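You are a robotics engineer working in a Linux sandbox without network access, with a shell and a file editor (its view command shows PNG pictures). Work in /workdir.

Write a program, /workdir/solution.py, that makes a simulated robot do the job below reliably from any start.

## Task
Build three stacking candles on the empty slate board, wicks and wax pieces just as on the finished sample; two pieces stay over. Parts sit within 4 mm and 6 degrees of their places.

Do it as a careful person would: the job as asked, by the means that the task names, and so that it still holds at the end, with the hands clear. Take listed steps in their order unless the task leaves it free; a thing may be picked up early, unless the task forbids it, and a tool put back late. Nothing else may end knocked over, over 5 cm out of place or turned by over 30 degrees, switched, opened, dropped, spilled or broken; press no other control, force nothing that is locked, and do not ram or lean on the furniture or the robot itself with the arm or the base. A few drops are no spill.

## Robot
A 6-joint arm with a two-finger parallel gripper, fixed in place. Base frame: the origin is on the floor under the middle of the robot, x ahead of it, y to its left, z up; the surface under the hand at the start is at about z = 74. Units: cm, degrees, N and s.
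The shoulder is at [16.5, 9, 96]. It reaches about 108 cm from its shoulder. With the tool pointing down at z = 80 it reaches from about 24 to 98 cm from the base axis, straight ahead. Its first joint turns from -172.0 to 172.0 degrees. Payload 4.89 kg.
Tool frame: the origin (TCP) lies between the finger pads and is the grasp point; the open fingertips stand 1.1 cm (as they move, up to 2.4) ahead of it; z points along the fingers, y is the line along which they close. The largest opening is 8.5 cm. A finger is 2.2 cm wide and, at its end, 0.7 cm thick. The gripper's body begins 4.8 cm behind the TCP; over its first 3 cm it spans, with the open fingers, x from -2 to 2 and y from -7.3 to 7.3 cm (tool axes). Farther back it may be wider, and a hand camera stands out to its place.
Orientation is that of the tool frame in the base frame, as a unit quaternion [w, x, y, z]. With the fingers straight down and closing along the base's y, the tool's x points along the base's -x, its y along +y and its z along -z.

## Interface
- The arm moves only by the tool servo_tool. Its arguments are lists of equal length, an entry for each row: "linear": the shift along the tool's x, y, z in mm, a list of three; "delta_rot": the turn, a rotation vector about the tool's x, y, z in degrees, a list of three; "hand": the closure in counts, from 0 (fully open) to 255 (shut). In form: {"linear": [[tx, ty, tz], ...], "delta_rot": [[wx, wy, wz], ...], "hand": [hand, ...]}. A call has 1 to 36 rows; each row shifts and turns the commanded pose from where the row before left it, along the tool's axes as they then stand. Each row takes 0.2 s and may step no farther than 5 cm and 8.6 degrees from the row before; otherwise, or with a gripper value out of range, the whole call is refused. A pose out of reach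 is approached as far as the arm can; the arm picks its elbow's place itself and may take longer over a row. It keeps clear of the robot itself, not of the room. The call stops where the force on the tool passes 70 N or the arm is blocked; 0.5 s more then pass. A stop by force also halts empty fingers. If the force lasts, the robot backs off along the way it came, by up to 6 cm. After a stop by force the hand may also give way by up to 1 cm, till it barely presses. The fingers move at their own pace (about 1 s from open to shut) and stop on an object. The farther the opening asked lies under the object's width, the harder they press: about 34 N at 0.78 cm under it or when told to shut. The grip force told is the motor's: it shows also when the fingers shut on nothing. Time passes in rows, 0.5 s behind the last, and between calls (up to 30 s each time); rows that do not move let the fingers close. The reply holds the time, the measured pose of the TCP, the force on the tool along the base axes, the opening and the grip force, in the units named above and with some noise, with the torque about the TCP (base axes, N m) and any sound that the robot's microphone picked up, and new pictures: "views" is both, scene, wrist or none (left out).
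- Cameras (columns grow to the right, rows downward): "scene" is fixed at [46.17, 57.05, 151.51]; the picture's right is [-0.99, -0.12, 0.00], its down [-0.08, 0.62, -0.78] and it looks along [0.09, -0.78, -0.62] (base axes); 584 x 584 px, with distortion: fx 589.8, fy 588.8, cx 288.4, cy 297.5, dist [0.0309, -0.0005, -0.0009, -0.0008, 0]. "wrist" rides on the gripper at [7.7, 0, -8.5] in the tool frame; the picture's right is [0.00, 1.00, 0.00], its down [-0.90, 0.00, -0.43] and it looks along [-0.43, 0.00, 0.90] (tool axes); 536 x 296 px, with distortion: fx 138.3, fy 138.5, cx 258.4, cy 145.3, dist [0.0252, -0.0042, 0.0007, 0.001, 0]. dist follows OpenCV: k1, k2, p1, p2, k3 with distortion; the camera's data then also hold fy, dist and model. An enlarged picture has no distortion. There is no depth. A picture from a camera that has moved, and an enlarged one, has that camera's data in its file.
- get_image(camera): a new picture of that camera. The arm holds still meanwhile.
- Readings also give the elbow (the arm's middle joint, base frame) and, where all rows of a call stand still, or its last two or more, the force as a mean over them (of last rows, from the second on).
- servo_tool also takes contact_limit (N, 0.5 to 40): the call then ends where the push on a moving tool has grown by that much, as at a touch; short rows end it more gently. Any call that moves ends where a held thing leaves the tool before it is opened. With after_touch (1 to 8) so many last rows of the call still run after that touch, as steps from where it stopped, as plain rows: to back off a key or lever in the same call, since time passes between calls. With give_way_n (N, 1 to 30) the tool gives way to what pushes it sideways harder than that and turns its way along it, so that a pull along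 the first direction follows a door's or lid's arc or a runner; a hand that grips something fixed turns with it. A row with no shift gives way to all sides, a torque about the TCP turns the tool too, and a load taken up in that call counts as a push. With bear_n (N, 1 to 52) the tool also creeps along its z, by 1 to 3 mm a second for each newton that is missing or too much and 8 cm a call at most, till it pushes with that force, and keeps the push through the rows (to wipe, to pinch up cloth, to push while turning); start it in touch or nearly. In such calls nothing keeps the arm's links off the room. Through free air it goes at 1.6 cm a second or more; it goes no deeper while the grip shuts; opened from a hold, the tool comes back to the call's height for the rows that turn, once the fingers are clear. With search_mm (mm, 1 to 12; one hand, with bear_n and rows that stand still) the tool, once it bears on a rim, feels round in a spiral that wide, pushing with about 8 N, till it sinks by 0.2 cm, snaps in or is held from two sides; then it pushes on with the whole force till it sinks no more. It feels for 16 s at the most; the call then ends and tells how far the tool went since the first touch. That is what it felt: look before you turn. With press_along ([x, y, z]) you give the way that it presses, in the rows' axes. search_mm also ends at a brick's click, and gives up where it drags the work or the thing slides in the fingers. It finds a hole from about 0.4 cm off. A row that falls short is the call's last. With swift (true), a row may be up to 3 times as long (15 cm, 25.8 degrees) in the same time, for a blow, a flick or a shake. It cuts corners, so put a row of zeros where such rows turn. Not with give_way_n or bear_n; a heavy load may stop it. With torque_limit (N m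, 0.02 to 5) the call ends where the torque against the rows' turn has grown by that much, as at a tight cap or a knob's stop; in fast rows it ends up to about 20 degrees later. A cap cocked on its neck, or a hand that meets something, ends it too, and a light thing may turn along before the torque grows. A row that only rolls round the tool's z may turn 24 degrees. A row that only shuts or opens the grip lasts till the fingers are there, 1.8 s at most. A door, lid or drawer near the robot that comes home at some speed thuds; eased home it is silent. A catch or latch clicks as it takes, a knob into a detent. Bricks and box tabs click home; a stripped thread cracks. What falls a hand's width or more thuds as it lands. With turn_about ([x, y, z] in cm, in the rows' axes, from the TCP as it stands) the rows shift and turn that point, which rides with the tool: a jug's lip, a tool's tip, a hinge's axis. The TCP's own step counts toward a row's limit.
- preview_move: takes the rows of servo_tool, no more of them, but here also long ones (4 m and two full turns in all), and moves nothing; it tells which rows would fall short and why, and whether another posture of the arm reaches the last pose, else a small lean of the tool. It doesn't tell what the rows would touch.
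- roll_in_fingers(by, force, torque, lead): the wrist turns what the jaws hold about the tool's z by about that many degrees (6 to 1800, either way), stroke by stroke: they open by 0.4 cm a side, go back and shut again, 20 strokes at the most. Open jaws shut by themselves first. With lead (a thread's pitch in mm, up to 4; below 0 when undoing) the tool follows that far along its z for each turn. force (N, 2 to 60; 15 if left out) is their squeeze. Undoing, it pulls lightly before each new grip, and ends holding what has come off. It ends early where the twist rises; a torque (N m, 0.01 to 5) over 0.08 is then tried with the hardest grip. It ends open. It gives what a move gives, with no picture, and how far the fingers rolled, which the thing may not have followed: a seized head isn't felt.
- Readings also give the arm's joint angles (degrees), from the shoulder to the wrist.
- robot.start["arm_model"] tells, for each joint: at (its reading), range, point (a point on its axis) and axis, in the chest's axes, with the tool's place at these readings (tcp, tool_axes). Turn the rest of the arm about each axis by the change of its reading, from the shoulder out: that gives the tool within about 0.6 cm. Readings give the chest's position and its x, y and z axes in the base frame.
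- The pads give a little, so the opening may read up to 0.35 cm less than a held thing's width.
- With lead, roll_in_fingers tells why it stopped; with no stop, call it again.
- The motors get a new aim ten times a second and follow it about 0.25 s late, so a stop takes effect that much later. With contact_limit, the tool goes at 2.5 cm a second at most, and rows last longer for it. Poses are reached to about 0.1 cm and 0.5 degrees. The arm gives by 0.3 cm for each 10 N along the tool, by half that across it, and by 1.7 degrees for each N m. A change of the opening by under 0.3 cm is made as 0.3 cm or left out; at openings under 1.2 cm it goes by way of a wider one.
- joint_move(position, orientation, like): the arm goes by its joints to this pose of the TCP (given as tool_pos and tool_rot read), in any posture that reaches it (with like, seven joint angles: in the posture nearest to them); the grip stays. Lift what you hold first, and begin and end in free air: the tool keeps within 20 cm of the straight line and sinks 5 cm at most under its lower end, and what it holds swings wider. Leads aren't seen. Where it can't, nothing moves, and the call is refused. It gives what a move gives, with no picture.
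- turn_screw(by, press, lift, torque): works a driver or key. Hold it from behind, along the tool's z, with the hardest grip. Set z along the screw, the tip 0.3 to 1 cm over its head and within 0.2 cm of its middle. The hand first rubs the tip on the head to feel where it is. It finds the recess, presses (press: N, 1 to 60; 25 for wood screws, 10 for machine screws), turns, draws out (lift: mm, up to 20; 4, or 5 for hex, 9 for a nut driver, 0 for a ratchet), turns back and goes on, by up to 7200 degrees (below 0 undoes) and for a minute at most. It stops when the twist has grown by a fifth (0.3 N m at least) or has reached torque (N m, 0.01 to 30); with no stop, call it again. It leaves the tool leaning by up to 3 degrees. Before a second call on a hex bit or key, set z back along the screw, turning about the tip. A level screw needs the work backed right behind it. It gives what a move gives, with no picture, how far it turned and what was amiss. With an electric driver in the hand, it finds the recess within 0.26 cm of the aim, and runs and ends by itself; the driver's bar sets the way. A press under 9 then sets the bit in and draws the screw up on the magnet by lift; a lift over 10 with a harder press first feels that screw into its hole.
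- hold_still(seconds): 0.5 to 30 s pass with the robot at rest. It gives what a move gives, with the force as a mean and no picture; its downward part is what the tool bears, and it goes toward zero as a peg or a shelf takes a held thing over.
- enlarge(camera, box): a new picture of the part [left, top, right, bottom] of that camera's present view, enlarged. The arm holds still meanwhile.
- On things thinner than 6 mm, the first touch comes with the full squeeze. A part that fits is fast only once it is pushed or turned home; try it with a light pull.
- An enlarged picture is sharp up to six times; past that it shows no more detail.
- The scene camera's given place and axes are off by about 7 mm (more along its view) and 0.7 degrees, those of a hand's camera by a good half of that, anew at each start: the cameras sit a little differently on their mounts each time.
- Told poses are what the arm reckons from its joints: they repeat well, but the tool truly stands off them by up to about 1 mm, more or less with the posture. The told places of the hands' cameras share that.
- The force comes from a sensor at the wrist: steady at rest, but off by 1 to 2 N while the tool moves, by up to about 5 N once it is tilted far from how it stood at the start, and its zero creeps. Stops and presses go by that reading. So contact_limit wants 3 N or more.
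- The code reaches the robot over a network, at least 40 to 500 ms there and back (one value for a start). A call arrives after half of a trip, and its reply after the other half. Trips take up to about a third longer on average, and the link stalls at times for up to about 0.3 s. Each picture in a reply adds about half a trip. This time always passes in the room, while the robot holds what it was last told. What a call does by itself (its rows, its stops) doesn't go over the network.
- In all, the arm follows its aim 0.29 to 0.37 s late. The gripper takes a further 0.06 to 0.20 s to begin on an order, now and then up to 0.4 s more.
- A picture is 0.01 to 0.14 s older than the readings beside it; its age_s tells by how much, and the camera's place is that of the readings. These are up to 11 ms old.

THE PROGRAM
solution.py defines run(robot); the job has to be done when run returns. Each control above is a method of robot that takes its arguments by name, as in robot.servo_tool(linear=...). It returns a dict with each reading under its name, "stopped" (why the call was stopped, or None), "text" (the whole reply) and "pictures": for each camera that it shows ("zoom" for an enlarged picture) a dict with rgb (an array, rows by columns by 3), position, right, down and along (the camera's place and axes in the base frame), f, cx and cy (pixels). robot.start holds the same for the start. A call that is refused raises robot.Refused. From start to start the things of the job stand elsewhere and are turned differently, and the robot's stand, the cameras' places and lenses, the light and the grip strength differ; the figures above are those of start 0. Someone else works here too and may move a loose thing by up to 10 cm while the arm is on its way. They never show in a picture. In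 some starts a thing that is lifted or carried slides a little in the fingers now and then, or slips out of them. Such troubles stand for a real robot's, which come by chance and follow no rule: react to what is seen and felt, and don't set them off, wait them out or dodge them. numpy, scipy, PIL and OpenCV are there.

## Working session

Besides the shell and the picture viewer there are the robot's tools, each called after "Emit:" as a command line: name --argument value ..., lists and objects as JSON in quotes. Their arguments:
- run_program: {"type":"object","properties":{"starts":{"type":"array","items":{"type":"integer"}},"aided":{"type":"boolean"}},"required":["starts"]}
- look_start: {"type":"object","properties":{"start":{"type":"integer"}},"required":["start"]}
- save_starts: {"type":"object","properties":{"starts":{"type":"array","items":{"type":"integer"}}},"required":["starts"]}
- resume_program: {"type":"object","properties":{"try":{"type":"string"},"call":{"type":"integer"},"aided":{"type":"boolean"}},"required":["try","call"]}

Start 0 reads:
clock: 0.0
tool_pos: [51.56, -32.58, 108.28]
tool_rot: [0.0, -0.001, 1.0, 0.0]
ft_force: [0.0, 0.0, 0.0]
ft_torque: [0.0, 0.0, 0.0]
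width: 8.51
grasp_force: 0.0
joint angles: [-49.4, 7.6, 0.0, 90.7, 98.3, 90.0, -49.4]
elbow: [10.21, -3.8, 138.1]
chest position: [-0.01, 0.01, 95.99]
chest axes: [[1.0, 0.0004, 0.0], [-0.0004, 1.0, 0.0], [0.0, 0.0, 1.0]]
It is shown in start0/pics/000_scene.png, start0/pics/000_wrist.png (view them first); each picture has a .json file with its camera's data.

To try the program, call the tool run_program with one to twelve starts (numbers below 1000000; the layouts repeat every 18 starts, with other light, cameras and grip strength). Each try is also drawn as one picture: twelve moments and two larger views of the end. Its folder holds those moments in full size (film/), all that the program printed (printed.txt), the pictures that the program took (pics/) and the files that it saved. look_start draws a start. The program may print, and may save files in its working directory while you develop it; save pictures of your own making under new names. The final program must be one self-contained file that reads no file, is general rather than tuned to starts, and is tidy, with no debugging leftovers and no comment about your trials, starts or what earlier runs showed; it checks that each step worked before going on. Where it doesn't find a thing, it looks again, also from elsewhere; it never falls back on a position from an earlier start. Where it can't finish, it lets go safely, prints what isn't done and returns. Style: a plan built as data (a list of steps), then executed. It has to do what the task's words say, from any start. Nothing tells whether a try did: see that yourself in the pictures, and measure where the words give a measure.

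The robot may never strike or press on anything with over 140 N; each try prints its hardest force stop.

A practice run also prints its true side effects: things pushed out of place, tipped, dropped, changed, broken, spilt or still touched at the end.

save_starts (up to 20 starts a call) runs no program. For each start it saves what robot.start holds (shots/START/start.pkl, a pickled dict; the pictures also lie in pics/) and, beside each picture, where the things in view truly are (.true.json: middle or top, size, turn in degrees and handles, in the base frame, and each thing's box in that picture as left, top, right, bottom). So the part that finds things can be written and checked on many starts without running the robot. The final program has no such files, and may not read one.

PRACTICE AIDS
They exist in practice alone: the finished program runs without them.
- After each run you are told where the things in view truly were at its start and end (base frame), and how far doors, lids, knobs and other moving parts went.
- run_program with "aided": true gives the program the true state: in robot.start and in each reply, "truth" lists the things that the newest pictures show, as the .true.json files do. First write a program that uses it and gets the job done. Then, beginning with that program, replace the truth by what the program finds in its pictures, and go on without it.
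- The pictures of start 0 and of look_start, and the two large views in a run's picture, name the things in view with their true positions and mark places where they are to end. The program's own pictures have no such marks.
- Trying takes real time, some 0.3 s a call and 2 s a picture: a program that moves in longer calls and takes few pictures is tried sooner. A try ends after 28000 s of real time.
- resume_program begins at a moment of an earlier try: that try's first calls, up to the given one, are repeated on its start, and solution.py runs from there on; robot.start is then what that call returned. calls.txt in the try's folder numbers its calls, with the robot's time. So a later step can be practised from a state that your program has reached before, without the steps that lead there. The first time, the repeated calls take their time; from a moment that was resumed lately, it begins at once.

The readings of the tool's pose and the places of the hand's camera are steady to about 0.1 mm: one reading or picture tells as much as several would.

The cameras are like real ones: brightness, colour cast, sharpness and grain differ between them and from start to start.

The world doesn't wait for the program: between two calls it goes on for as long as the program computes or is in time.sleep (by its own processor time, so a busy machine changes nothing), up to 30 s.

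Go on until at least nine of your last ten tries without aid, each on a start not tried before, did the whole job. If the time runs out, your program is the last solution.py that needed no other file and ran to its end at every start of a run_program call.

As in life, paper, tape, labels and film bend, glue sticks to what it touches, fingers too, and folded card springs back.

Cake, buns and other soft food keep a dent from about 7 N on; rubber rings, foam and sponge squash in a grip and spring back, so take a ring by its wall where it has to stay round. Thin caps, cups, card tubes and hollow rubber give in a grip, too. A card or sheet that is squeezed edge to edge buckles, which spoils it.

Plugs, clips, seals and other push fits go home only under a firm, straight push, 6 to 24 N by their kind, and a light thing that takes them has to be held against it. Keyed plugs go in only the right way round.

```bash
cd /workdir; ls -laR . | head -50; cat start0/pics/*.json
```

```text
.:
total 16
drwxr-xr-x  4 agent agent 4096 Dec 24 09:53 .
drwxr-xr-x 22 root  root  4096 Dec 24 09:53 ..
drwxr-xr-x  2 agent agent 4096 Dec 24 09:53 pics
drwxr-xr-x  3 agent agent 4096 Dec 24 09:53 start0

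./pics:
total 8
drwxr-xr-x 2 agent agent 4096 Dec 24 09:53 .
drwxr-xr-x 4 agent agent 4096 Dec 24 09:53 ..

./start0:
total 12
drwxr-xr-x 3 agent agent 4096 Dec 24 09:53 .
drwxr-xr-x 4 agent agent 4096 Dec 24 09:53 ..
drwxr-xr-x 2 agent agent 4096 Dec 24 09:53 pics

./start0/pics:
total 784
drwxr-xr-x 2 agent agent   4096 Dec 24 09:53 .
drwxr-xr-x 3 agent agent   4096 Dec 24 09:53 ..
-rw-r--r-- 1 agent agent    276 Jan  1  1970 000_scene.json
-rw-r--r-- 1 agent agent 529802 Jan  1  1970 000_scene.png
-rw-r--r-- 1 agent agent    270 Jan  1  1970 000_wrist.json
-rw-r--r-- 1 agent agent 252893 Jan  1  1970 000_wrist.png
{"position": [46.17, 57.05, 151.51], "right": [-0.9927, -0.1204, 0.0], "down": [-0.0751, 0.619, -0.7818], "along": [0.0941, -0.7761, -0.6236], "f": 589.8, "cx": 288.4, "cy": 297.5, "fy": 588.8, "dist": [0.0309, -0.0005, -0.0009, -0.0008, 0], "model": "radial", "age_s": 0.078}{"position": [44.03, -32.6, 116.81], "right": [-0.0021, 1.0, -0.0002], "down": [0.9032, 0.002, 0.4293], "along": [0.4293, 0.0007, -0.9032], "f": 138.3, "cx": 258.4, "cy": 145.3, "fy": 138.5, "dist": [0.0252, -0.0042, 0.0007, 0.001, 0], "model": "radial", "age_s": 0.029}
```

View /workdir/start0/pics/000_scene.png

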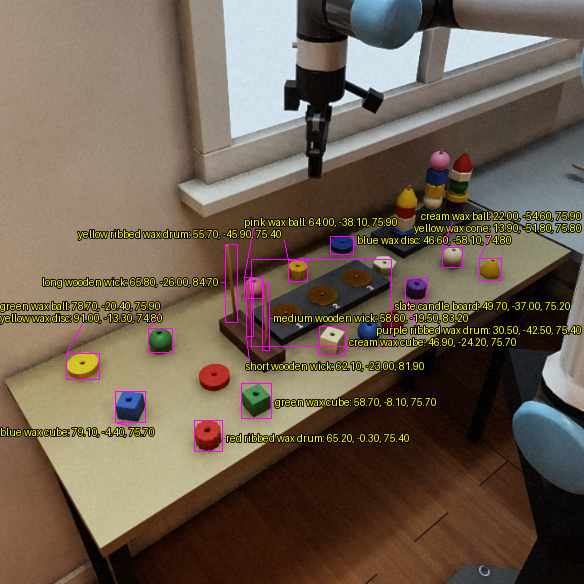

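View /workdir/start0/pics/000_wrist.png

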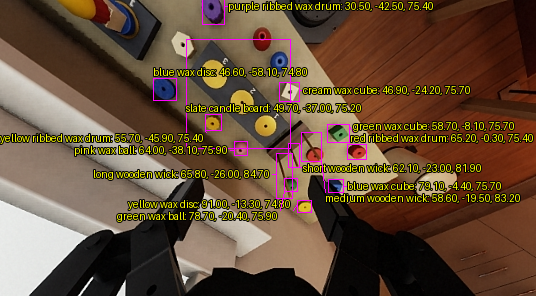

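Emit:
save_starts --starts '[0,1,2,3,4,5,6,7,8,9,10,11,12,13,14,15,16,17]'

```text
shots/0: start.pkl, pics/000_scene.true.json, pics/000_wrist.true.json
shots/1: start.pkl, pics/000_scene.true.json, pics/000_wrist.true.json
shots/2: start.pkl, pics/000_scene.true.json, pics/000_wrist.true.json
shots/3: start.pkl, pics/000_scene.true.json, pics/000_wrist.true.json
shots/4: start.pkl, pics/000_scene.true.json, pics/000_wrist.true.json
shots/5: start.pkl, pics/000_scene.true.json, pics/000_wrist.true.json
shots/6: start.pkl, pics/000_scene.true.json, pics/000_wrist.true.json
shots/7: start.pkl, pics/000_scene.true.json, pics/000_wrist.true.json
shots/8: start.pkl, pics/000_scene.true.json, pics/000_wrist.true.json
shots/9: start.pkl, pics/000_scene.true.json, pics/000_wrist.true.json
shots/10: start.pkl, pics/000_scene.true.json, pics/000_wrist.true.json
shots/11: start.pkl, pics/000_scene.true.json, pics/000_wrist.true.json
shots/12: start.pkl, pics/000_scene.true.json, pics/000_wrist.true.json
shots/13: start.pkl, pics/000_scene.true.json, pics/000_wrist.true.json
shots/14: start.pkl, pics/000_scene.true.json, pics/000_wrist.true.json
shots/15: start.pkl, pics/000_scene.true.json, pics/000_wrist.true.json
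shots/16: start.pkl, pics/000_scene.true.json, pics/000_wrist.true.json
shots/17: start.pkl, pics/000_scene.true.json, pics/000_wrist.true.json
```

```bash
cd /workdir; nproc; free -g; python3 -c "import numpy, scipy, cv2, PIL, sys; print(sys.version, numpy.__version__, scipy.__version__, cv2.__version__, PIL.__version__)"; pip list 2>/dev/null | head -50
```

```text
2
               total        used        free      shared  buff/cache   available
Mem:               3           0           3           0           0           3
Swap:              0           0           0
3.13.15 (main, Aug  5 2026, 12:25:43) [GCC 15.3.0] 2.3.5 1.16.1 4.12.0 12.3.0
```

```bash
cd /workdir; ls shots/0 shots/0/pics; cat shots/0/pics/000_scene.true.json; echo; cat shots/0/pics/000_wrist.true.json; python3 -c "
import pickle
d=pickle.load(open('shots/0/start.pkl','rb'))
for k,v in d.items():
    if k=='pictures':
        for c,p in v.items():
            print(c,{a:(b if a!='rgb' else b.shape) for a,b in p.items()})
    else: print(k,v)
"
```

```text
shots/0:
pics
start.pkl

shots/0/pics:
000_scene.json
000_scene.png
000_scene.true.json
000_wrist.json
000_wrist.png
000_wrist.true.json
{"time_s": 0.0, "things": [{"name": "slate candle board", "centre": [49.7, -37.0, 75.2], "size": [29.0, 10.4, 2.4], "yaw": -135.0, "tilt": 0, "foot_top_z": [74.0, 76.4], "box": [251, 259, 391, 346]}, {"name": "short wooden wick", "centre": [62.1, -23.0, 81.9], "size": [0.6, 0.6, 14.1], "yaw": -135.0, "tilt": 2, "foot_top_z": [74.8, 88.9], "box": [246, 281, 253, 336]}, {"name": "blue wax disc", "centre": [46.6, -58.1, 74.8], "size": [5.4, 5.4, 1.6], "yaw": 48.0, "tilt": 0, "foot_top_z": [74.0, 75.6], "box": [330, 236, 353, 254]}, {"name": "cream wax cube", "centre": [46.9, -24.2, 75.7], "size": [4.9, 4.9, 3.4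], "yaw": -67.0, "tilt": 0, "foot_top_z": [74.0, 77.4], "box": [319, 326, 345, 355]}, {"name": "red ribbed wax drum", "centre": [65.2, -0.3, 75.4], "size": [4.2, 4.2, 2.8], "yaw": -90.0, "tilt": 0, "foot_top_z": [74.0, 76.8], "box": [194, 420, 222, 451]}, {"name": "yellow wax cone", "centre": [13.9, -51.8, 75.8], "size": [4.4, 4.4, 3.6], "yaw": -16.0, "tilt": 0, "foot_top_z": [74.0, 77.6], "box": [479, 258, 501, 280]}, {"name": "long wooden wick", "centre": [65.8, -26.0, 84.7], "size": [0.6, 0.6, 19.9], "yaw": -135.0, "tilt": 2, "foot_top_z": [74.8, 94.7], "box": [225, 244, 237, 322]}, {"name": "green wax cube", "centre": [58.7, -8.1, 75.7], "size": [4.9, 4.9, 3.4], "yaw": 177.0, "tilt": 0, "foot_top_z": [74.0, 77.4], "box": [241, 383, 271, 418]}, {"name": "cream wax ball", "centre": [22.0, -54.6, 75.9], "size": [4.4, 4.4, 3.8], "yaw": -156.0, "tilt": 0, "foot_top_z": [74.0, 77.8], "box": [442, 247, 462, 267]}, {"name": "yellow ribbed wax drum", "centre": [55.7, -45.9, 75.4], "size": [4.2, 4.2, 2.8], "yaw": 55.0, "tilt": 0, "foot_top_z": [74.0, 76.8], "box": [288, 260, 307, 281]}, {"name": "blue wax cube", "centre": [79.1, -4.4, 75.7], "size": [4.9, 4.9, 3.4], "yaw": -138.0, "tilt": 0, "foot_top_z": [74.0, 77.4], "box": [115, 391, 145, 422]}, {"name": "pink wax ball", "centre": [64.0, -38.1, 75.9], "size": [4.4, 4.4, 3.8], "yaw": 101.0, "tilt": 0, "foot_top_z": [74.0, 77.8], "box": [244, 277, 263, 298]}, {"name": "medium wooden wick", "centre": [58.6, -19.5, 83.2], "size": [0.6, 0.6, 16.7], "yaw": -135.0, "tilt": 2, "foot_top_z": [74.8, 91.5], "box": [262, 283, 269, 350]}, {"name": "purple ribbed wax drum", "centre": [30.5, -42.5, 75.4], "size": [4.2, 4.2, 2.8], "yaw": 4.0, "tilt": 0, "foot_top_z": [74.0, 76.8], "box": [405, 278, 427, 300]}, {"name": "yellow wax disc", "centre":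 [91.0, -13.3, 74.8], "size": [5.4, 5.4, 1.6], "yaw": -7.0, "tilt": 0, "foot_top_z": [74.0, 75.6], "box": [66, 353, 99, 379]}, {"name": "green wax ball", "centre": [78.7, -20.4, 75.9], "size": [4.4, 4.4, 3.8], "yaw": 77.0, "tilt": 0, "foot_top_z": [74.0, 77.8], "box": [148, 328, 172, 352]}]}
{"time_s": 0.0, "things": [{"name": "slate candle board", "centre": [49.7, -37.0, 75.2], "size": [29.0, 10.4, 2.4], "yaw": -135.0, "tilt": 0, "foot_top_z": [74.0, 76.4], "box": [186, 39, 290, 148]}, {"name": "short wooden wick", "centre": [62.1, -23.0, 81.9], "size": [0.6, 0.6, 14.1], "yaw": -135.0, "tilt": 2, "foot_top_z": [74.8, 88.9], "box": [288, 143, 299, 167]}, {"name": "blue wax disc", "centre": [46.6, -58.1, 74.8], "size": [5.4, 5.4, 1.6], "yaw": 48.0, "tilt": 0, "foot_top_z": [74.0, 75.6], "box": [153, 78, 176, 100]}, {"name": "cream wax cube", "centre": [46.9, -24.2, 75.7], "size": [4.9, 4.9, 3.4], "yaw": -67.0, "tilt": 0, "foot_top_z": [74.0, 77.4], "box": [279, 82, 299, 101]}, {"name": "red ribbed wax drum", "centre": [65.2, -0.3, 75.4], "size": [4.2, 4.2, 2.8], "yaw": -90.0, "tilt": 0, "foot_top_z": [74.0, 76.8], "box": [347, 144, 366, 159]}, {"name": "yellow wax cone", "centre": [13.9, -51.8, 75.8], "size": [4.4, 4.4, 3.6], "yaw": -16.0, "tilt": 0, "foot_top_z": [74.0, 77.6]}, {"name": "long wooden wick", "centre": [65.8, -26.0, 84.7], "size": [0.6, 0.6, 19.9], "yaw": -135.0, "tilt": 2, "foot_top_z": [74.8, 94.7], "box": [276, 153, 292, 198]}, {"name": "green wax cube", "centre": [58.7, -8.1, 75.7], "size": [4.9, 4.9, 3.4], "yaw": 177.0, "tilt": 0, "foot_top_z": [74.0, 77.4], "box": [327, 124, 349, 142]}, {"name": "cream wax ball", "centre": [22.0, -54.6, 75.9], "size": [4.4, 4.4, 3.8], "yaw": -156.0, "tilt": 0, "foot_top_z": [74.0, 77.8]}, {"name": "yellow ribbed wax drum",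 "centre": [55.7, -45.9, 75.4], "size": [4.2, 4.2, 2.8], "yaw": 55.0, "tilt": 0, "foot_top_z": [74.0, 76.8], "box": [205, 114, 221, 130]}, {"name": "blue wax cube", "centre": [79.1, -4.4, 75.7], "size": [4.9, 4.9, 3.4], "yaw": -138.0, "tilt": 0, "foot_top_z": [74.0, 77.4], "box": [328, 179, 343, 192]}, {"name": "pink wax ball", "centre": [64.0, -38.1, 75.9], "size": [4.4, 4.4, 3.8], "yaw": 101.0, "tilt": 0, "foot_top_z": [74.0, 77.8], "box": [234, 141, 247, 155]}, {"name": "medium wooden wick", "centre": [58.6, -19.5, 83.2], "size": [0.6, 0.6, 16.7], "yaw": -135.0, "tilt": 2, "foot_top_z": [74.8, 91.5], "box": [301, 132, 321, 161]}, {"name": "purple ribbed wax drum", "centre": [30.5, -42.5, 75.4], "size": [4.2, 4.2, 2.8], "yaw": 4.0, "tilt": 0, "foot_top_z": [74.0, 76.8], "box": [202, -7, 224, 24]}, {"name": "yellow wax disc", "centre": [91.0, -13.3, 74.8], "size": [5.4, 5.4, 1.6], "yaw": -7.0, "tilt": 0, "foot_top_z": [74.0, 75.6], "box": [297, 200, 311, 212]}, {"name": "green wax ball", "centre": [78.7, -20.4, 75.9], "size": [4.4, 4.4, 3.8], "yaw": 77.0, "tilt": 0, "foot_top_z": [74.0, 77.8], "box": [284, 178, 297, 191]}]}stopped None
text clock: 0.0
tool_pos: [51.56, -32.58, 108.28]
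tool_rot: [0.0, -0.001, 1.0, 0.0]
ft_force: [0.0, 0.0, 0.0]
ft_torque: [0.0, 0.0, 0.0]
width: 8.51
grasp_force: 0.0
joint angles: [-49.4, 7.6, 0.0, 90.7, 98.3, 90.0, -49.4]
elbow: [10.21, -3.8, 138.1]
chest position: [-0.01, 0.01, 95.99]
chest axes: [[1.0, 0.0004, 0.0], [-0.0004, 1.0, 0.0], [0.0, 0.0, 1.0]]
clock 0.0
tool_pos [51.56, -32.58, 108.28]
tool_rot [0.0, -0.001, 1.0, 0.0]
ft_force [0.0, 0.0, 0.0]
ft_torque [0.0, 0.0, 0.0]
width 8.51
grasp_force 0.0
joint angles [-49.4, 7.6, 0.0, 90.7, 98.3, 90.0, -49.4]
elbow [10.21, -3.8, 138.1]
chest position [-0.01, 0.01, 95.99]
chest axes [[1.0, 0.0004, 0.0], [-0.0004, 1.0, 0.0], [0.0, 0.0, 1.0]]
scene {'position': array([ 46.17,  57.05, 151.51]), 'right': array([-0.9927, -0.1204,  0.    ]), 'down': array([-0.0751,  0.619 , -0.7818]), 'along': array([ 0.0941, -0.7761, -0.6236]), 'f': 589.8, 'cx': 288.4, 'cy': 297.5, 'fy': 588.8, 'dist': array([ 0.0309, -0.0005, -0.0009, -0.0008,  0.    ]), 'model': 'radial', 'age_s': 0.078, 'rgb': (584, 584, 3)}
wrist {'position': array([ 44.03, -32.6 , 116.81]), 'right': array([-2.1e-03,  1.0e+00, -2.0e-04]), 'down': array([0.9032, 0.002 , 0.4293]), 'along': array([ 4.293e-01,  7.000e-04, -9.032e-01]), 'f': 138.3, 'cx': 258.4, 'cy': 145.3, 'fy': 138.5, 'dist': array([ 0.0252, -0.0042,  0.0007,  0.001 ,  0.    ]), 'model': 'radial', 'age_s': 0.029, 'rgb': (296, 536, 3)}
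arm_model {'at': [-49.42, 7.59, 0.0, 90.7, 98.27, 90.01, -49.45], 'range': [[-170.0, 170.0], [-95.0, 112.0], [0.0, 0.0], [2.0, 164.0], [-66.0, 273.0], [-170.0, 170.0], [-175.0, 175.0]], 'point': [[6.0, 0.0, 0.0], [16.48, 8.98, 0.0], [16.48, 8.98, 0.0], [10.18, -3.81, 42.13], [35.42, -33.27, 36.47], [45.06, -25.01, 36.47], [51.56, -32.6, 26.47]], 'axis': [[0.0, 0.0, 1.0], [0.7595, 0.6505, 0.0], [0.0, 0.0, 0.0], [0.7595, 0.6505, 0.0], [-0.7595, -0.6505, 0.0], [-0.6505, 0.7595, 0.0003], [-0.0004, 0.0001, -1.0]], 'slides': [False, False, False, False, False, False, False], 'tcp': [51.56, -32.6, 12.26], 'tool_axes': [[-1.0, -0.0005, 0.0004], [-0.0005, 1.0, 0.0001], [-0.0004, 0.0001, -1.0]]}
```

```bash
cd /workdir; mkdir -p w; python3 -c "
from PIL import Image
for k in range(3):
    im=Image.new('RGB',(584*3,584*2))
    for i in range(6):
        s=k*6+i
        a=Image.open(f'shots/{s}/pics/000_scene.png'); print(s,a.size, Image.open(f'shots/{s}/pics/000_wrist.png').size)
        im.paste(a,((i%3)*584,(i//3)*584))
    im.save(f'w/sheet{k}.png')
"
```

```text
0 (584, 584) (536, 296)
1 (584, 584) (536, 296)
2 (584, 584) (536, 296)
3 (584, 584) (536, 296)
4 (584, 584) (536, 296)
5 (584, 584) (536, 296)
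6 (584, 584) (536, 296)
7 (584, 584) (536, 296)
8 (584, 584) (536, 296)
9 (584, 584) (536, 296)
10 (584, 584) (536, 296)
11 (584, 584) (536, 296)
12 (584, 584) (536, 296)
13 (584, 584) (536, 296)
14 (584, 584) (536, 296)
15 (584, 584) (536, 296)
16 (584, 584) (536, 296)
17 (584, 584) (536, 296)
```

View /workdir/w/sheet0.png

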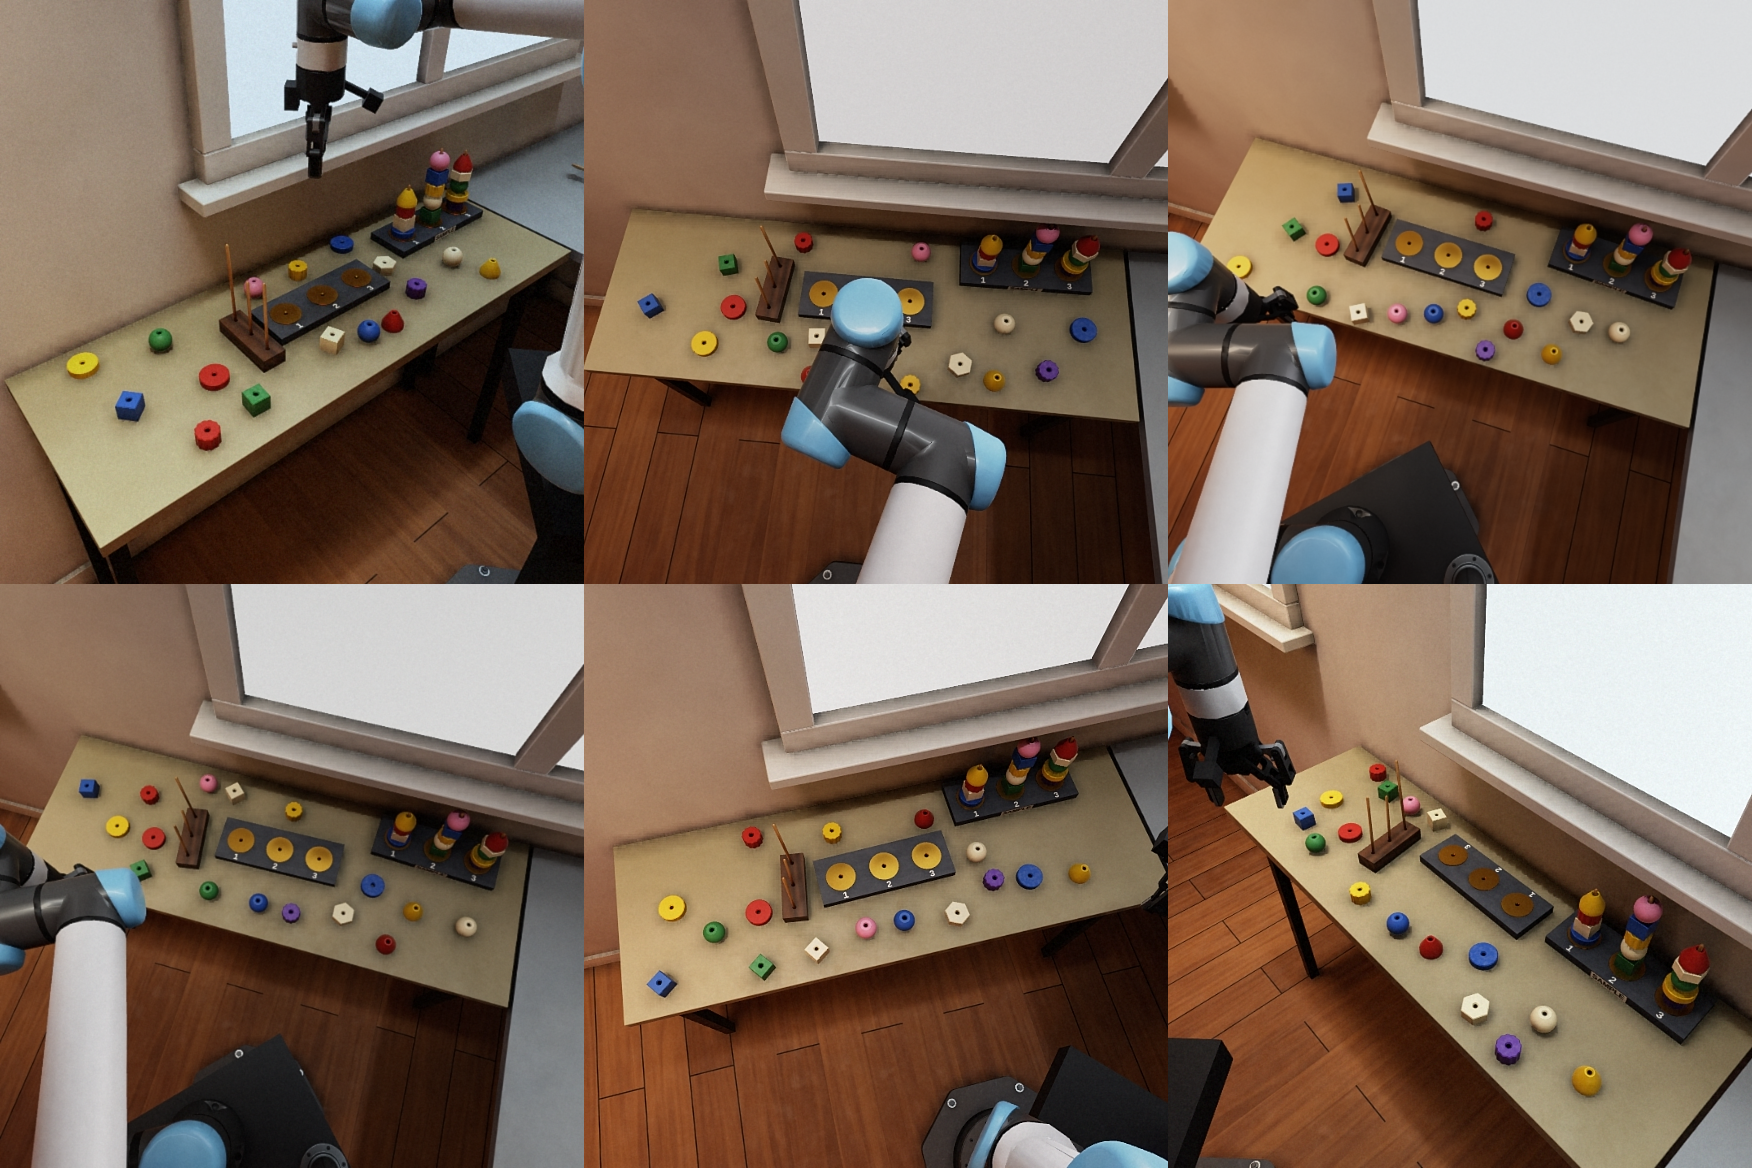

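View /workdir/w/sheet1.png

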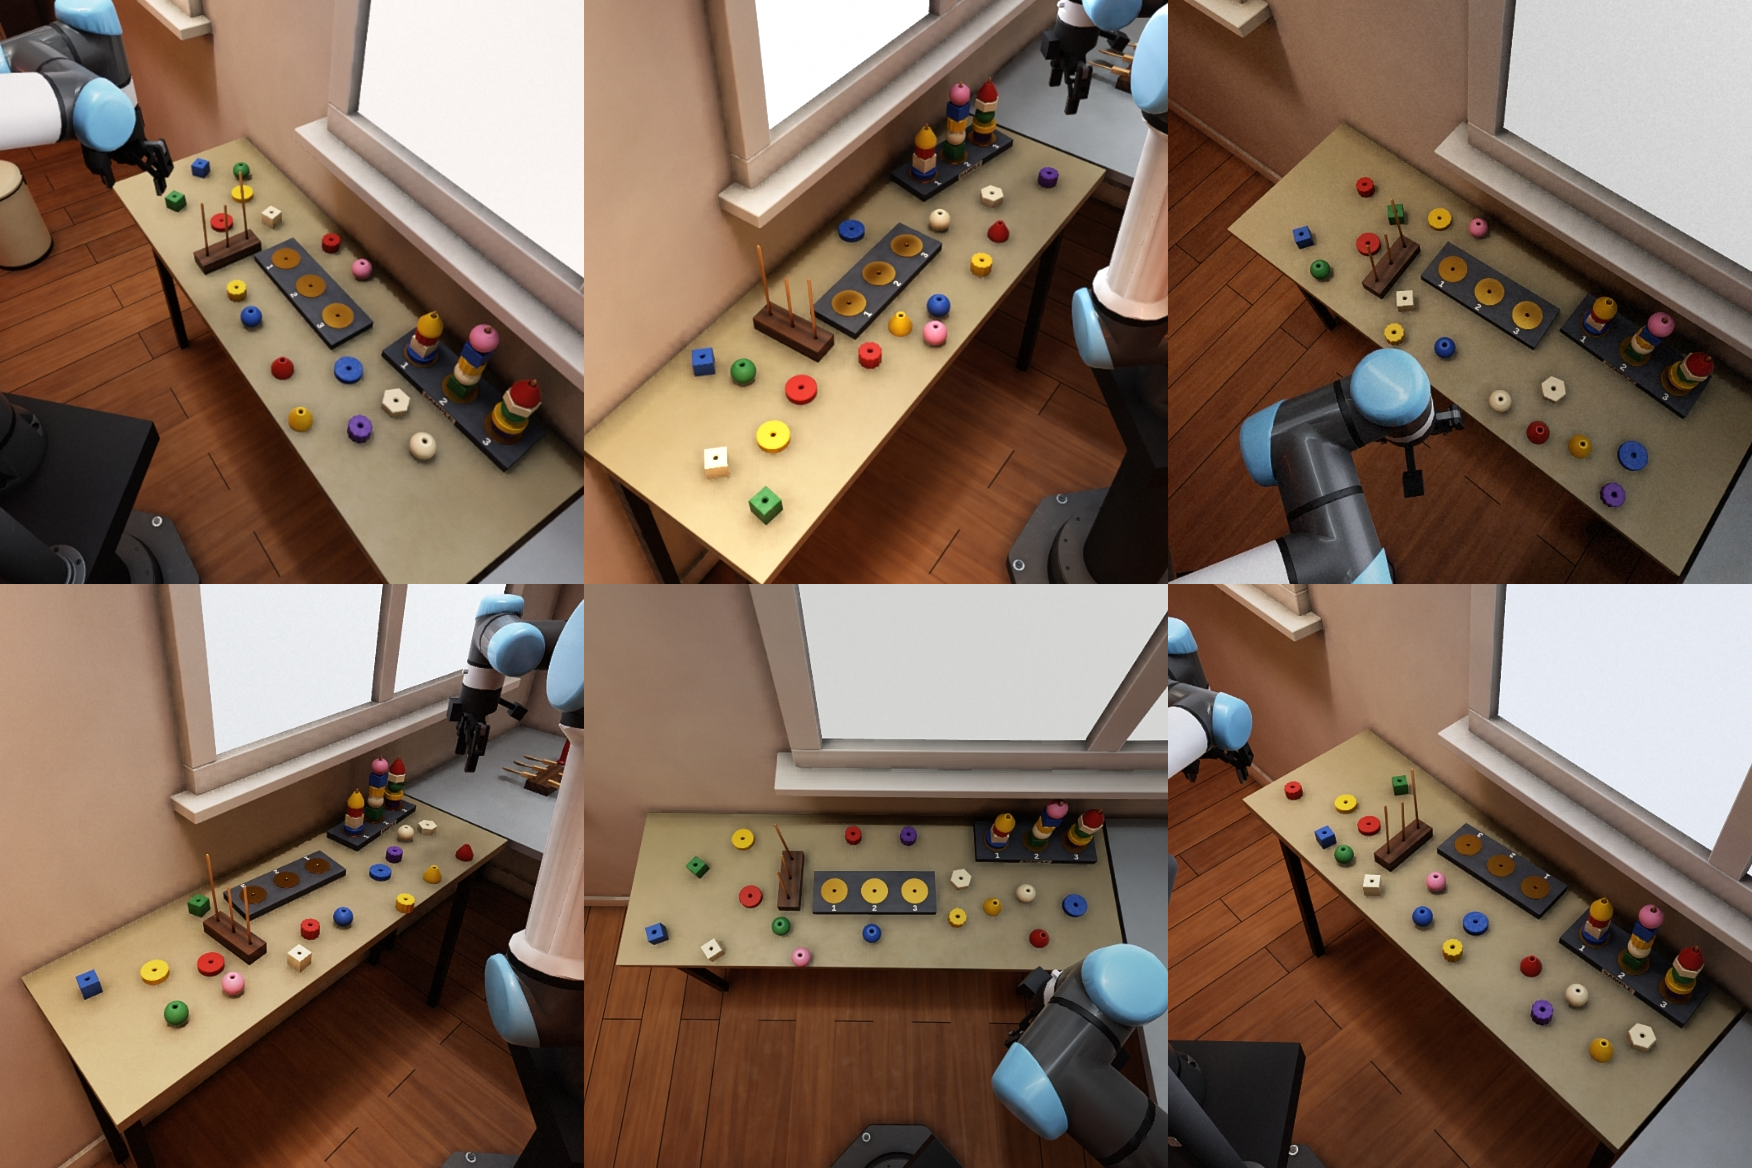

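View /workdir/w/sheet2.png

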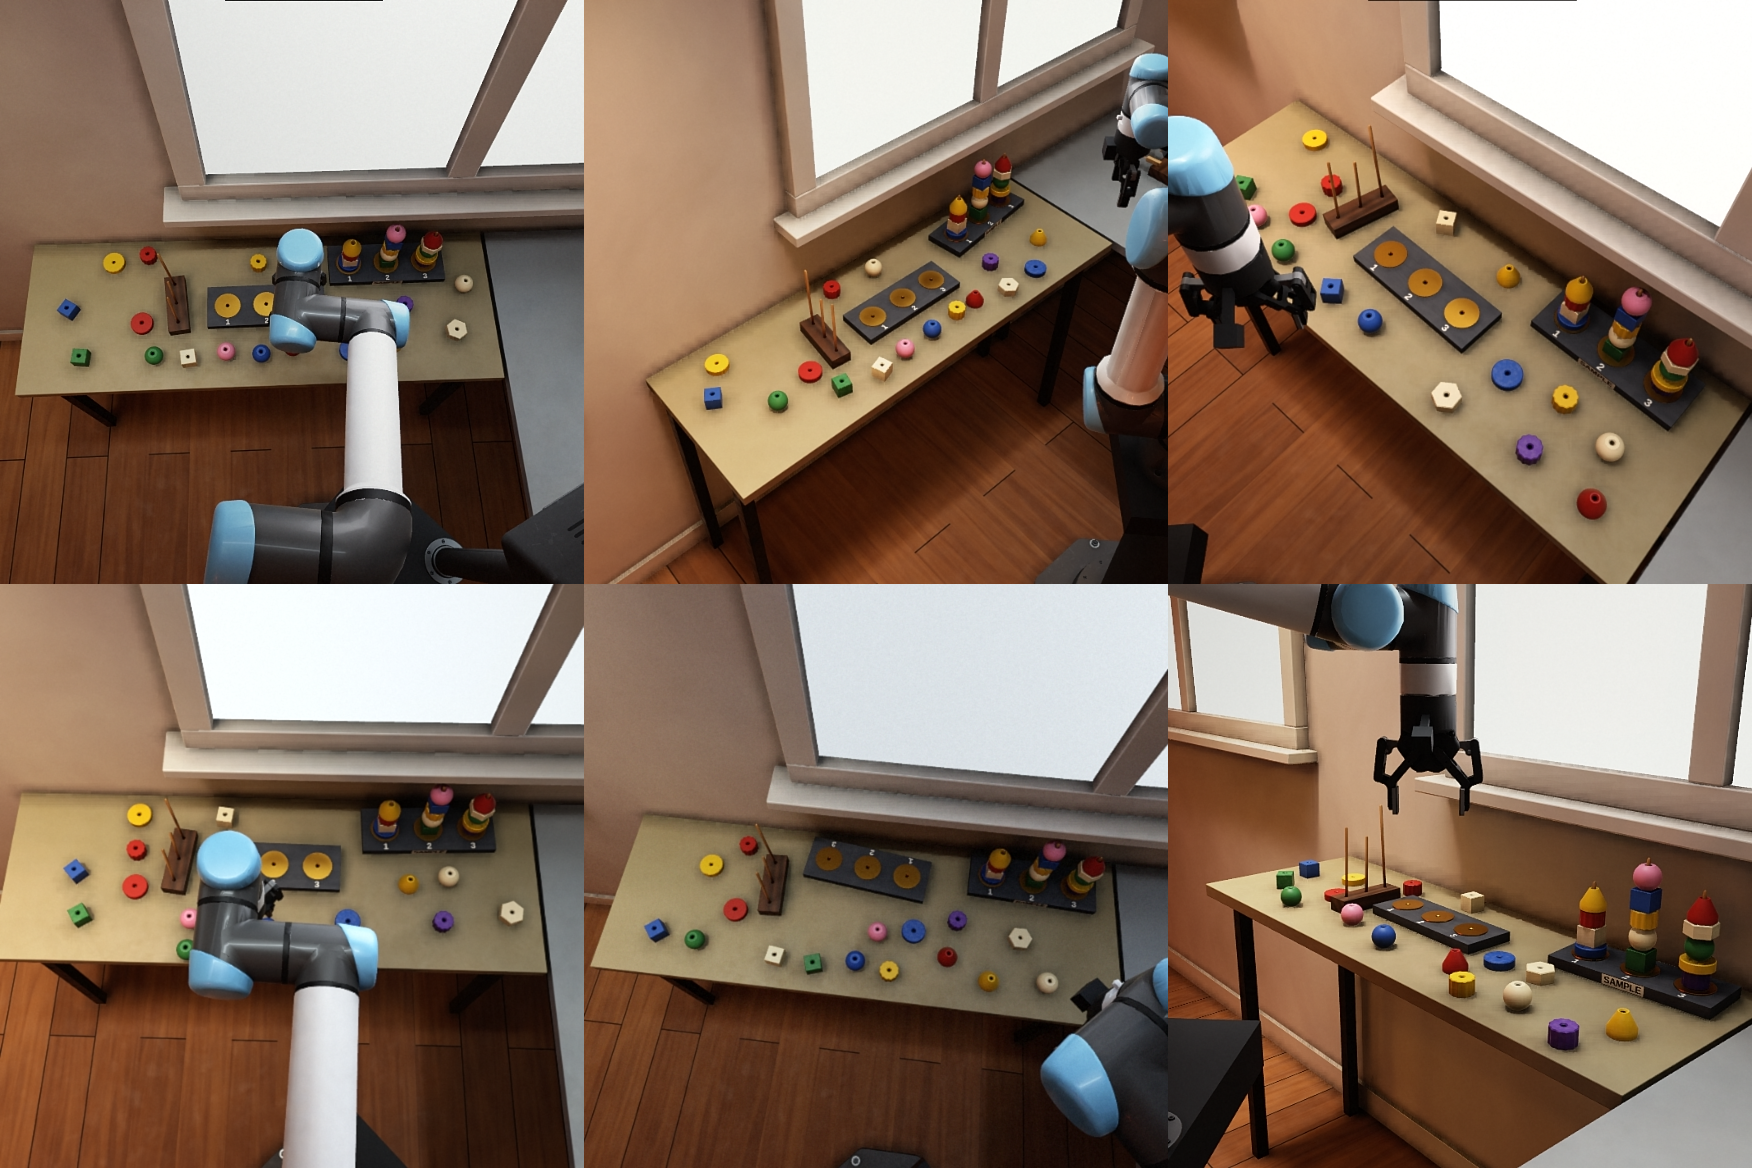

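```bash
cd /workdir; python3 -c "
import json,pickle,numpy as np
for s in range(18):
    d=pickle.load(open(f'shots/{s}/start.pkl','rb'))
    t={x['name']:x for x in json.load(open(f'shots/{s}/pics/000_scene.true.json'))['things']}
    b=t['slate candle board']
    print(s,len(t),d['tool_pos'],d['tool_rot'],d['joint angles'],'board',b['centre'],b['yaw'], 'cam',d['pictures']['scene']['position'],d['pictures']['scene']['f'],d['pictures']['wrist']['f'], d['chest position'])
    print('    ',[(k[0],t[k+' wooden wick']['centre'],t[k+' wooden wick']['yaw'],t[k+' wooden wick']['tilt']) for k in ('short','medium','long') if k+' wooden wick' in t])
names=set()
for s in range(18):
    for c in ('scene','wrist'):
        for x in json.load(open(f'shots/{s}/pics/000_{c}.true.json'))['things']: names.add((x['name'],tuple(x['size'])))
for n in sorted(names): print(n)
"
```

```text
0 16 [51.56, -32.58, 108.28] [0.0, -0.001, 1.0, 0.0] [-49.4, 7.6, 0.0, 90.7, 98.3, 90.0, -49.4] board [49.7, -37.0, 75.2] -135.0 cam [ 46.17  57.05 151.51] 589.8 138.3 [-0.01, 0.01, 95.99]
     [('s', [62.1, -23.0, 81.9], -135.0, 2), ('m', [58.6, -19.5, 83.2], -135.0, 2), ('l', [65.8, -26.0, 84.7], -135.0, 2)]
1 16 [42.03, -40.29, 102.58] [0.0, -0.001, 1.0, -0.001] [-62.5, 6.6, 0.0, 100.4, 107.0, 90.0, -62.6] board [60.3, -54.6, 75.2] -135.0 cam [ 26.67 -27.9  183.32] 519.7 138.3 [0.02, 0.01, 96.0]
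     [('s', [75.2, -40.8, 81.9], -140.0, 2), ('m', [72.0, -37.0, 83.2], -140.0, 2), ('l', [78.5, -44.1, 84.7], -140.0, 2)]
2 16 [44.37, -5.48, 99.6] [0.0, -0.001, 1.0, -0.001] [-28.3, -14.3, 0.0, 124.2, 110.0, 90.1, -28.4] board [51.0, -43.8, 75.2] -136.0 cam [  9.69 -24.82 180.73] 498.8 138.3 [0.0, -0.01, 96.0]
     [('s', [64.7, -30.0, 81.9], -141.0, 2), ('m', [61.6, -26.1, 83.2], -141.0, 2), ('l', [68.0, -33.4, 84.7], -141.0, 2)]
3 16 [52.07, 0.43, 101.18] [0.0, 0.0, 1.0, 0.0] [-16.4, -3.9, 0.0, 113.3, 109.4, 90.0, -16.4] board [52.7, -41.5, 75.2] -134.0 cam [ 11.32 -22.15 184.15] 495.2 138.3 [0.01, 0.0, 96.0]
     [('s', [65.9, -25.1, 81.9], -126.0, 2), ('m', [61.9, -22.2, 83.2], -126.0, 2), ('l', [69.9, -27.6, 84.7], -126.0, 2)]
4 16 [20.62, -45.01, 104.11] [0.0, 0.0, 1.0, -0.001] [-88.5, -3.4, 0.0, 108.3, 105.0, 90.0, -88.5] board [64.1, -35.6, 75.2] -133.0 cam [ 42.66   3.97 180.3 ] 530.0 138.3 [0.0, -0.02, 96.0]
     [('s', [78.1, -21.9, 81.9], -142.0, 2), ('m', [75.1, -18.0, 83.2], -142.0, 2), ('l', [81.3, -25.4, 84.7], -142.0, 2)]
5 16 [40.32, -26.12, 108.02] [0.0, -0.001, 1.0, 0.0] [-55.4, -10.6, 0.0, 108.8, 98.2, 90.0, -55.5] board [56.1, -61.3, 75.2] 45.0 cam [-24.81 -60.26 159.82] 565.2 138.3 [-0.01, -0.01, 96.0]
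     [('s', [66.2, -40.8, 81.9], -127.0, 2), ('m', [62.3, -37.9, 83.2], -127.0, 2), ('l', [70.2, -43.3, 84.7], -127.0, 2)]
6 16 [48.56, -10.21, 101.73] [0.0, 0.0, 1.0, 0.0] [-31.4, -7.5, 0.0, 115.7, 108.2, 90.0, -31.4] board [54.0, -41.2, 75.2] -135.0 cam [-19.62 -51.63 160.3 ] 532.1 138.3 [-0.02, -0.0, 95.99]
     [('s', [61.1, -21.4, 81.9], -136.0, 2), ('m', [57.6, -17.8, 83.2], -136.0, 2), ('l', [64.7, -24.5, 84.7], -136.0, 2)]
7 16 [13.48, -51.49, 102.73] [0.0, 0.0, 1.0, 0.0] [-96.7, 3.8, 0.0, 103.2, 107.0, 90.0, -96.7] board [49.7, -37.0, 75.2] -135.0 cam [ 68.84  65.14 183.33] 788.1 138.3 [-0.0, 0.01, 96.01]
     [('s', [67.3, -26.0, 81.9], -133.0, 2), ('m', [63.7, -22.6, 83.2], -133.0, 2), ('l', [71.1, -28.8, 84.7], -133.0, 2)]
8 16 [30.67, -38.89, 99.42] [0.0, -0.001, 1.0, 0.0] [-74.5, -3.0, 0.0, 115.2, 112.2, 90.0, -74.6] board [61.8, -56.0, 75.2] -132.0 cam [ 16.39 -44.57 179.71] 530.9 138.3 [0.0, -0.02, 96.0]
     [('s', [71.2, -36.0, 81.9], -132.0, 2), ('m', [67.5, -32.7, 83.2], -132.0, 2), ('l', [75.0, -38.8, 84.7], -132.0, 2)]
9 16 [18.92, -58.25, 104.41] [0.0, 0.0, 1.0, 0.0] [-90.5, 13.5, 0.0, 89.3, 102.8, 90.0, -90.5] board [56.8, -50.4, 75.2] 39.0 cam [ 51.59  44.59 150.03] 504.4 138.3 [0.0, 0.01, 96.0]
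     [('s', [67.0, -31.3, 81.9], -131.0, 2), ('m', [63.2, -28.1, 83.2], -131.0, 2), ('l', [70.8, -34.1, 84.7], -131.0, 2)]
10 16 [21.53, -43.74, 110.15] [0.0, -0.001, 1.0, -0.001] [-87.3, -6.2, 0.0, 101.9, 95.8, 90.0, -87.3] board [61.2, -49.2, 75.2] -134.0 cam [ 32.42 -21.16 186.77] 490.7 138.3 [0.0, -0.01, 96.0]
     [('s', [77.5, -37.1, 81.9], -136.0, 2), ('m', [74.1, -33.6, 83.2], -136.0, 2), ('l', [81.1, -40.2, 84.7], -136.0, 2)]
11 16 [56.65, -4.34, 106.18] [0.0, 0.0, 1.0, 0.0] [-20.2, 0.9, 0.0, 101.0, 101.9, 90.0, -20.1] board [61.4, -58.3, 75.2] 51.0 cam [-37.42 -49.75 194.12] 683.9 138.3 [-0.0, 0.0, 96.0]
     [('s', [68.0, -36.4, 81.9], -129.0, 2), ('m', [64.1, -33.2, 83.2], -129.0, 2), ('l', [71.9, -39.0, 84.7], -129.0, 2)]
12 16 [46.42, -31.2, 99.07] [-0.001, -0.001, 1.0, -0.001] [-52.8, 4.2, 0.0, 108.5, 112.6, 90.1, -52.9] board [58.6, -33.8, 75.2] -134.0 cam [ 17.69   3.13 217.71] 616.7 138.3 [0.01, 0.01, 96.01]
     [('s', [74.8, -19.0, 81.9], -129.0, 2), ('m', [71.0, -15.9, 83.2], -129.0, 2), ('l', [78.8, -21.7, 84.7], -129.0, 2)]
13 16 [16.28, -48.45, 108.42] [0.001, 0.0, 1.0, -0.002] [-93.8, -1.6, 0.0, 100.2, 98.9, 89.9, -93.7] board [61.8, -43.8, 75.2] -135.0 cam [ 57.15  88.54 212.67] 788.1 138.3 [-0.0, 0.0, 96.0]
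     [('s', [79.1, -29.4, 81.9], -141.0, 2), ('m', [76.0, -25.5, 83.2], -141.0, 2), ('l', [82.4, -32.8, 84.7], -141.0, 2)]
14 16 [33.96, -35.31, 104.23] [-0.001, -0.001, 1.0, -0.002] [-68.9, -6.7, 0.0, 111.2, 104.6, 90.1, -69.0] board [58.3, -55.1, 75.2] -138.0 cam [ -9.17 -57.18 172.34] 631.2 138.3 [0.02, 0.01, 96.02]
     [('s', [77.3, -43.1, 81.9], -150.0, 2), ('m', [74.8, -38.8, 83.2], -150.0, 2), ('l', [80.0, -46.9, 84.7], -150.0, 2)]
15 16 [47.71, -25.47, 109.48] [0.0, -0.001, 1.0, 0.0] [-47.4, -2.6, 0.0, 99.6, 97.0, 90.0, -47.4] board [63.9, -45.3, 75.2] -136.0 cam [ 18.08  -9.26 214.65] 686.8 138.3 [-0.01, 0.01, 96.01]
     [('s', [79.0, -31.3, 81.9], -142.0, 2), ('m', [75.9, -27.4, 83.2], -142.0, 2), ('l', [82.2, -34.8, 84.7], -142.0, 2)]
16 16 [17.87, -49.04, 109.77] [0.0, -0.001, 1.0, -0.001] [-91.8, -0.4, 0.0, 97.1, 96.7, 90.0, -91.8] board [70.4, -50.5, 75.2] 38.0 cam [ 29.24 -19.87 184.81] 508.4 138.3 [-0.02, -0.02, 96.0]
     [('s', [80.9, -30.9, 81.9], -132.0, 2), ('m', [77.3, -27.6, 83.2], -132.0, 2), ('l', [84.7, -33.7, 84.7], -132.0, 2)]
17 16 [33.4, -41.49, 104.58] [0.0, 0.0, 1.0, 0.0] [-72.2, -0.1, 0.0, 104.5, 104.4, 90.0, -72.2] board [68.3, -39.9, 75.2] -136.0 cam [-70.16 -51.03 124.86] 757.6 138.3 [0.0, 0.01, 95.98]
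     [('s', [81.1, -24.0, 81.9], -134.0, 2), ('m', [77.5, -20.6, 83.2], -134.0, 2), ('l', [84.8, -27.0, 84.7], -134.0, 2)]
('blue wax cube', (4.9, 4.9, 3.4))
('blue wax disc', (5.4, 5.4, 1.6))
('cream wax ball', (4.4, 4.4, 3.8))
('cream wax cube', (4.9, 4.9, 3.4))
('green wax ball', (4.4, 4.4, 3.8))
('green wax cube', (4.9, 4.9, 3.4))
('long wooden wick', (0.6, 0.6, 19.9))
('medium wooden wick', (0.6, 0.6, 16.7))
('pink wax ball', (4.4, 4.4, 3.8))
('purple ribbed wax drum', (4.2, 4.2, 2.8))
('red ribbed wax drum', (4.2, 4.2, 2.8))
('short wooden wick', (0.6, 0.6, 14.1))
('slate candle board', (29.0, 10.4, 2.4))
('yellow ribbed wax drum', (4.2, 4.2, 2.8))
('yellow wax cone', (4.4, 4.4, 3.6))
('yellow wax disc', (5.4, 5.4, 1.6))
```

```bash
cd /workdir; python3 -c "
from PIL import Image
a=Image.open('shots/17/pics/000_scene.png').crop((370,260,584,480)).resize((1070,1100),Image.LANCZOS); a.save('w/a.png')
"
```

```text
(no output)
```

View /workdir/w/a.png

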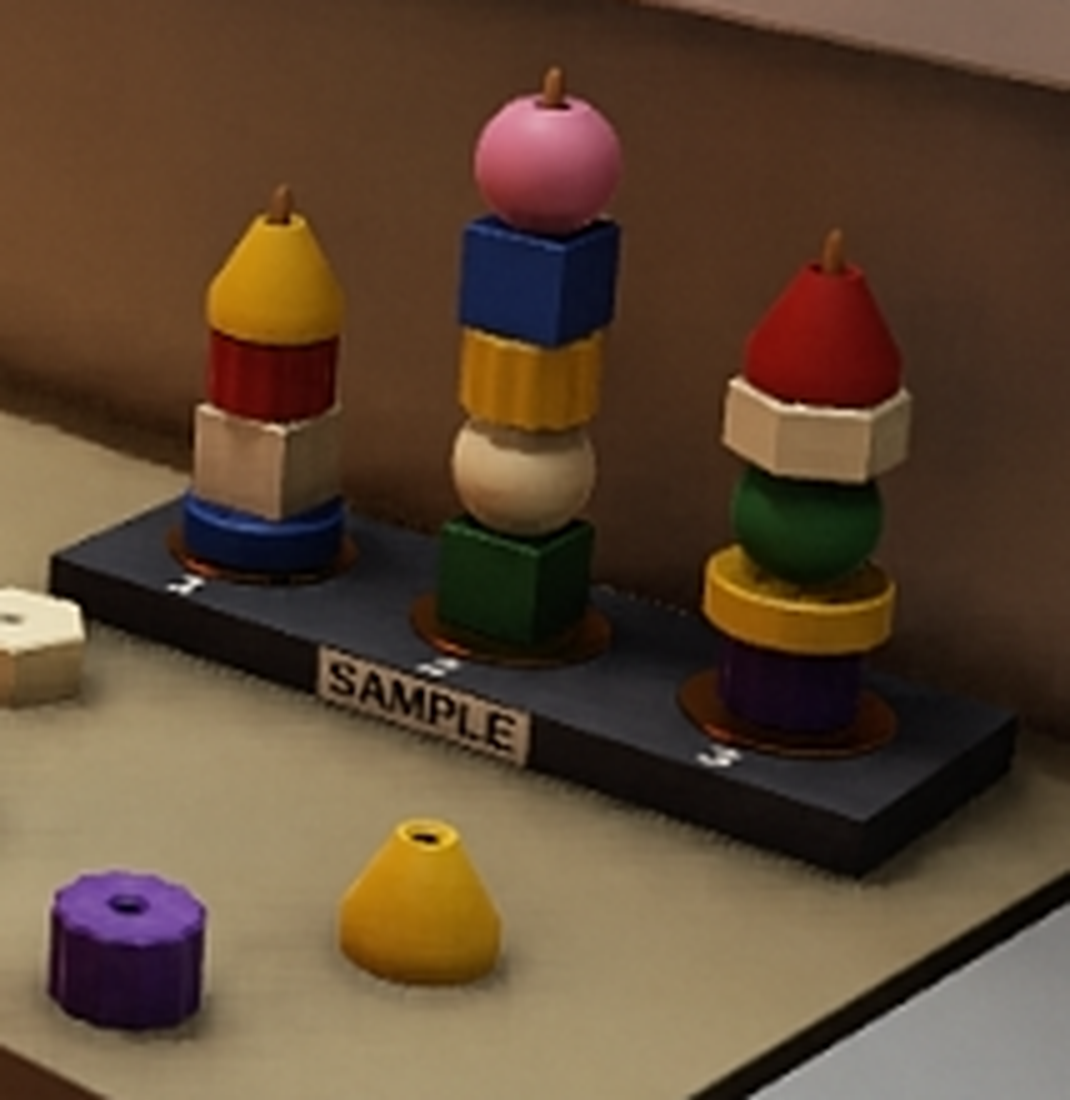

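Emit:
look_start --start 5

```text
clock: 0.0
tool_pos: [40.32, -26.12, 108.02]
tool_rot: [0.0, -0.001, 1.0, 0.0]
ft_force: [0.0, 0.0, 0.0]
ft_torque: [0.0, 0.0, 0.0]
width: 8.53
grasp_force: 0.0
joint angles: [-55.4, -10.6, 0.0, 108.8, 98.2, 90.0, -55.5]
elbow: [2.1, 6.8, 137.79]
chest position: [-0.01, -0.01, 96.0]
chest axes: [[1.0, 0.0004, 0.0], [-0.0004, 1.0, 0.0], [0.0, 0.0, 1.0]]
pictures: runs/002_start5/pics/000_scene.png, runs/002_start5/pics/000_wrist.png
```

View /workdir/runs/002_start5/pics/000_scene.png

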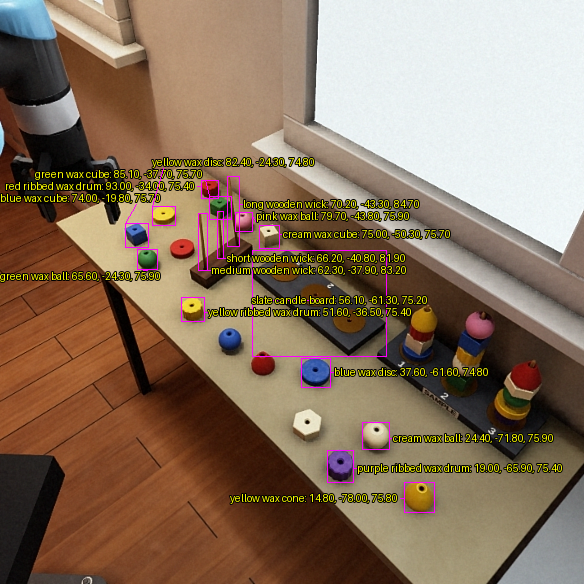

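```bash
cd /workdir; ls -R runs pics | head -30; python3 -c "
from PIL import Image
im=Image.new('RGB',(536*3,296*4))
for i in range(12):
    a=Image.open(f'shots/{i}/pics/000_wrist.png')
    im.paste(a,((i%3)*536,(i//3)*296))
im.save(f'w/a.png')
"
```

```text
pics:

runs:
002_start5

runs/002_start5:
pics

runs/002_start5/pics:
000_scene.json
000_scene.png
000_wrist.json
000_wrist.png
```

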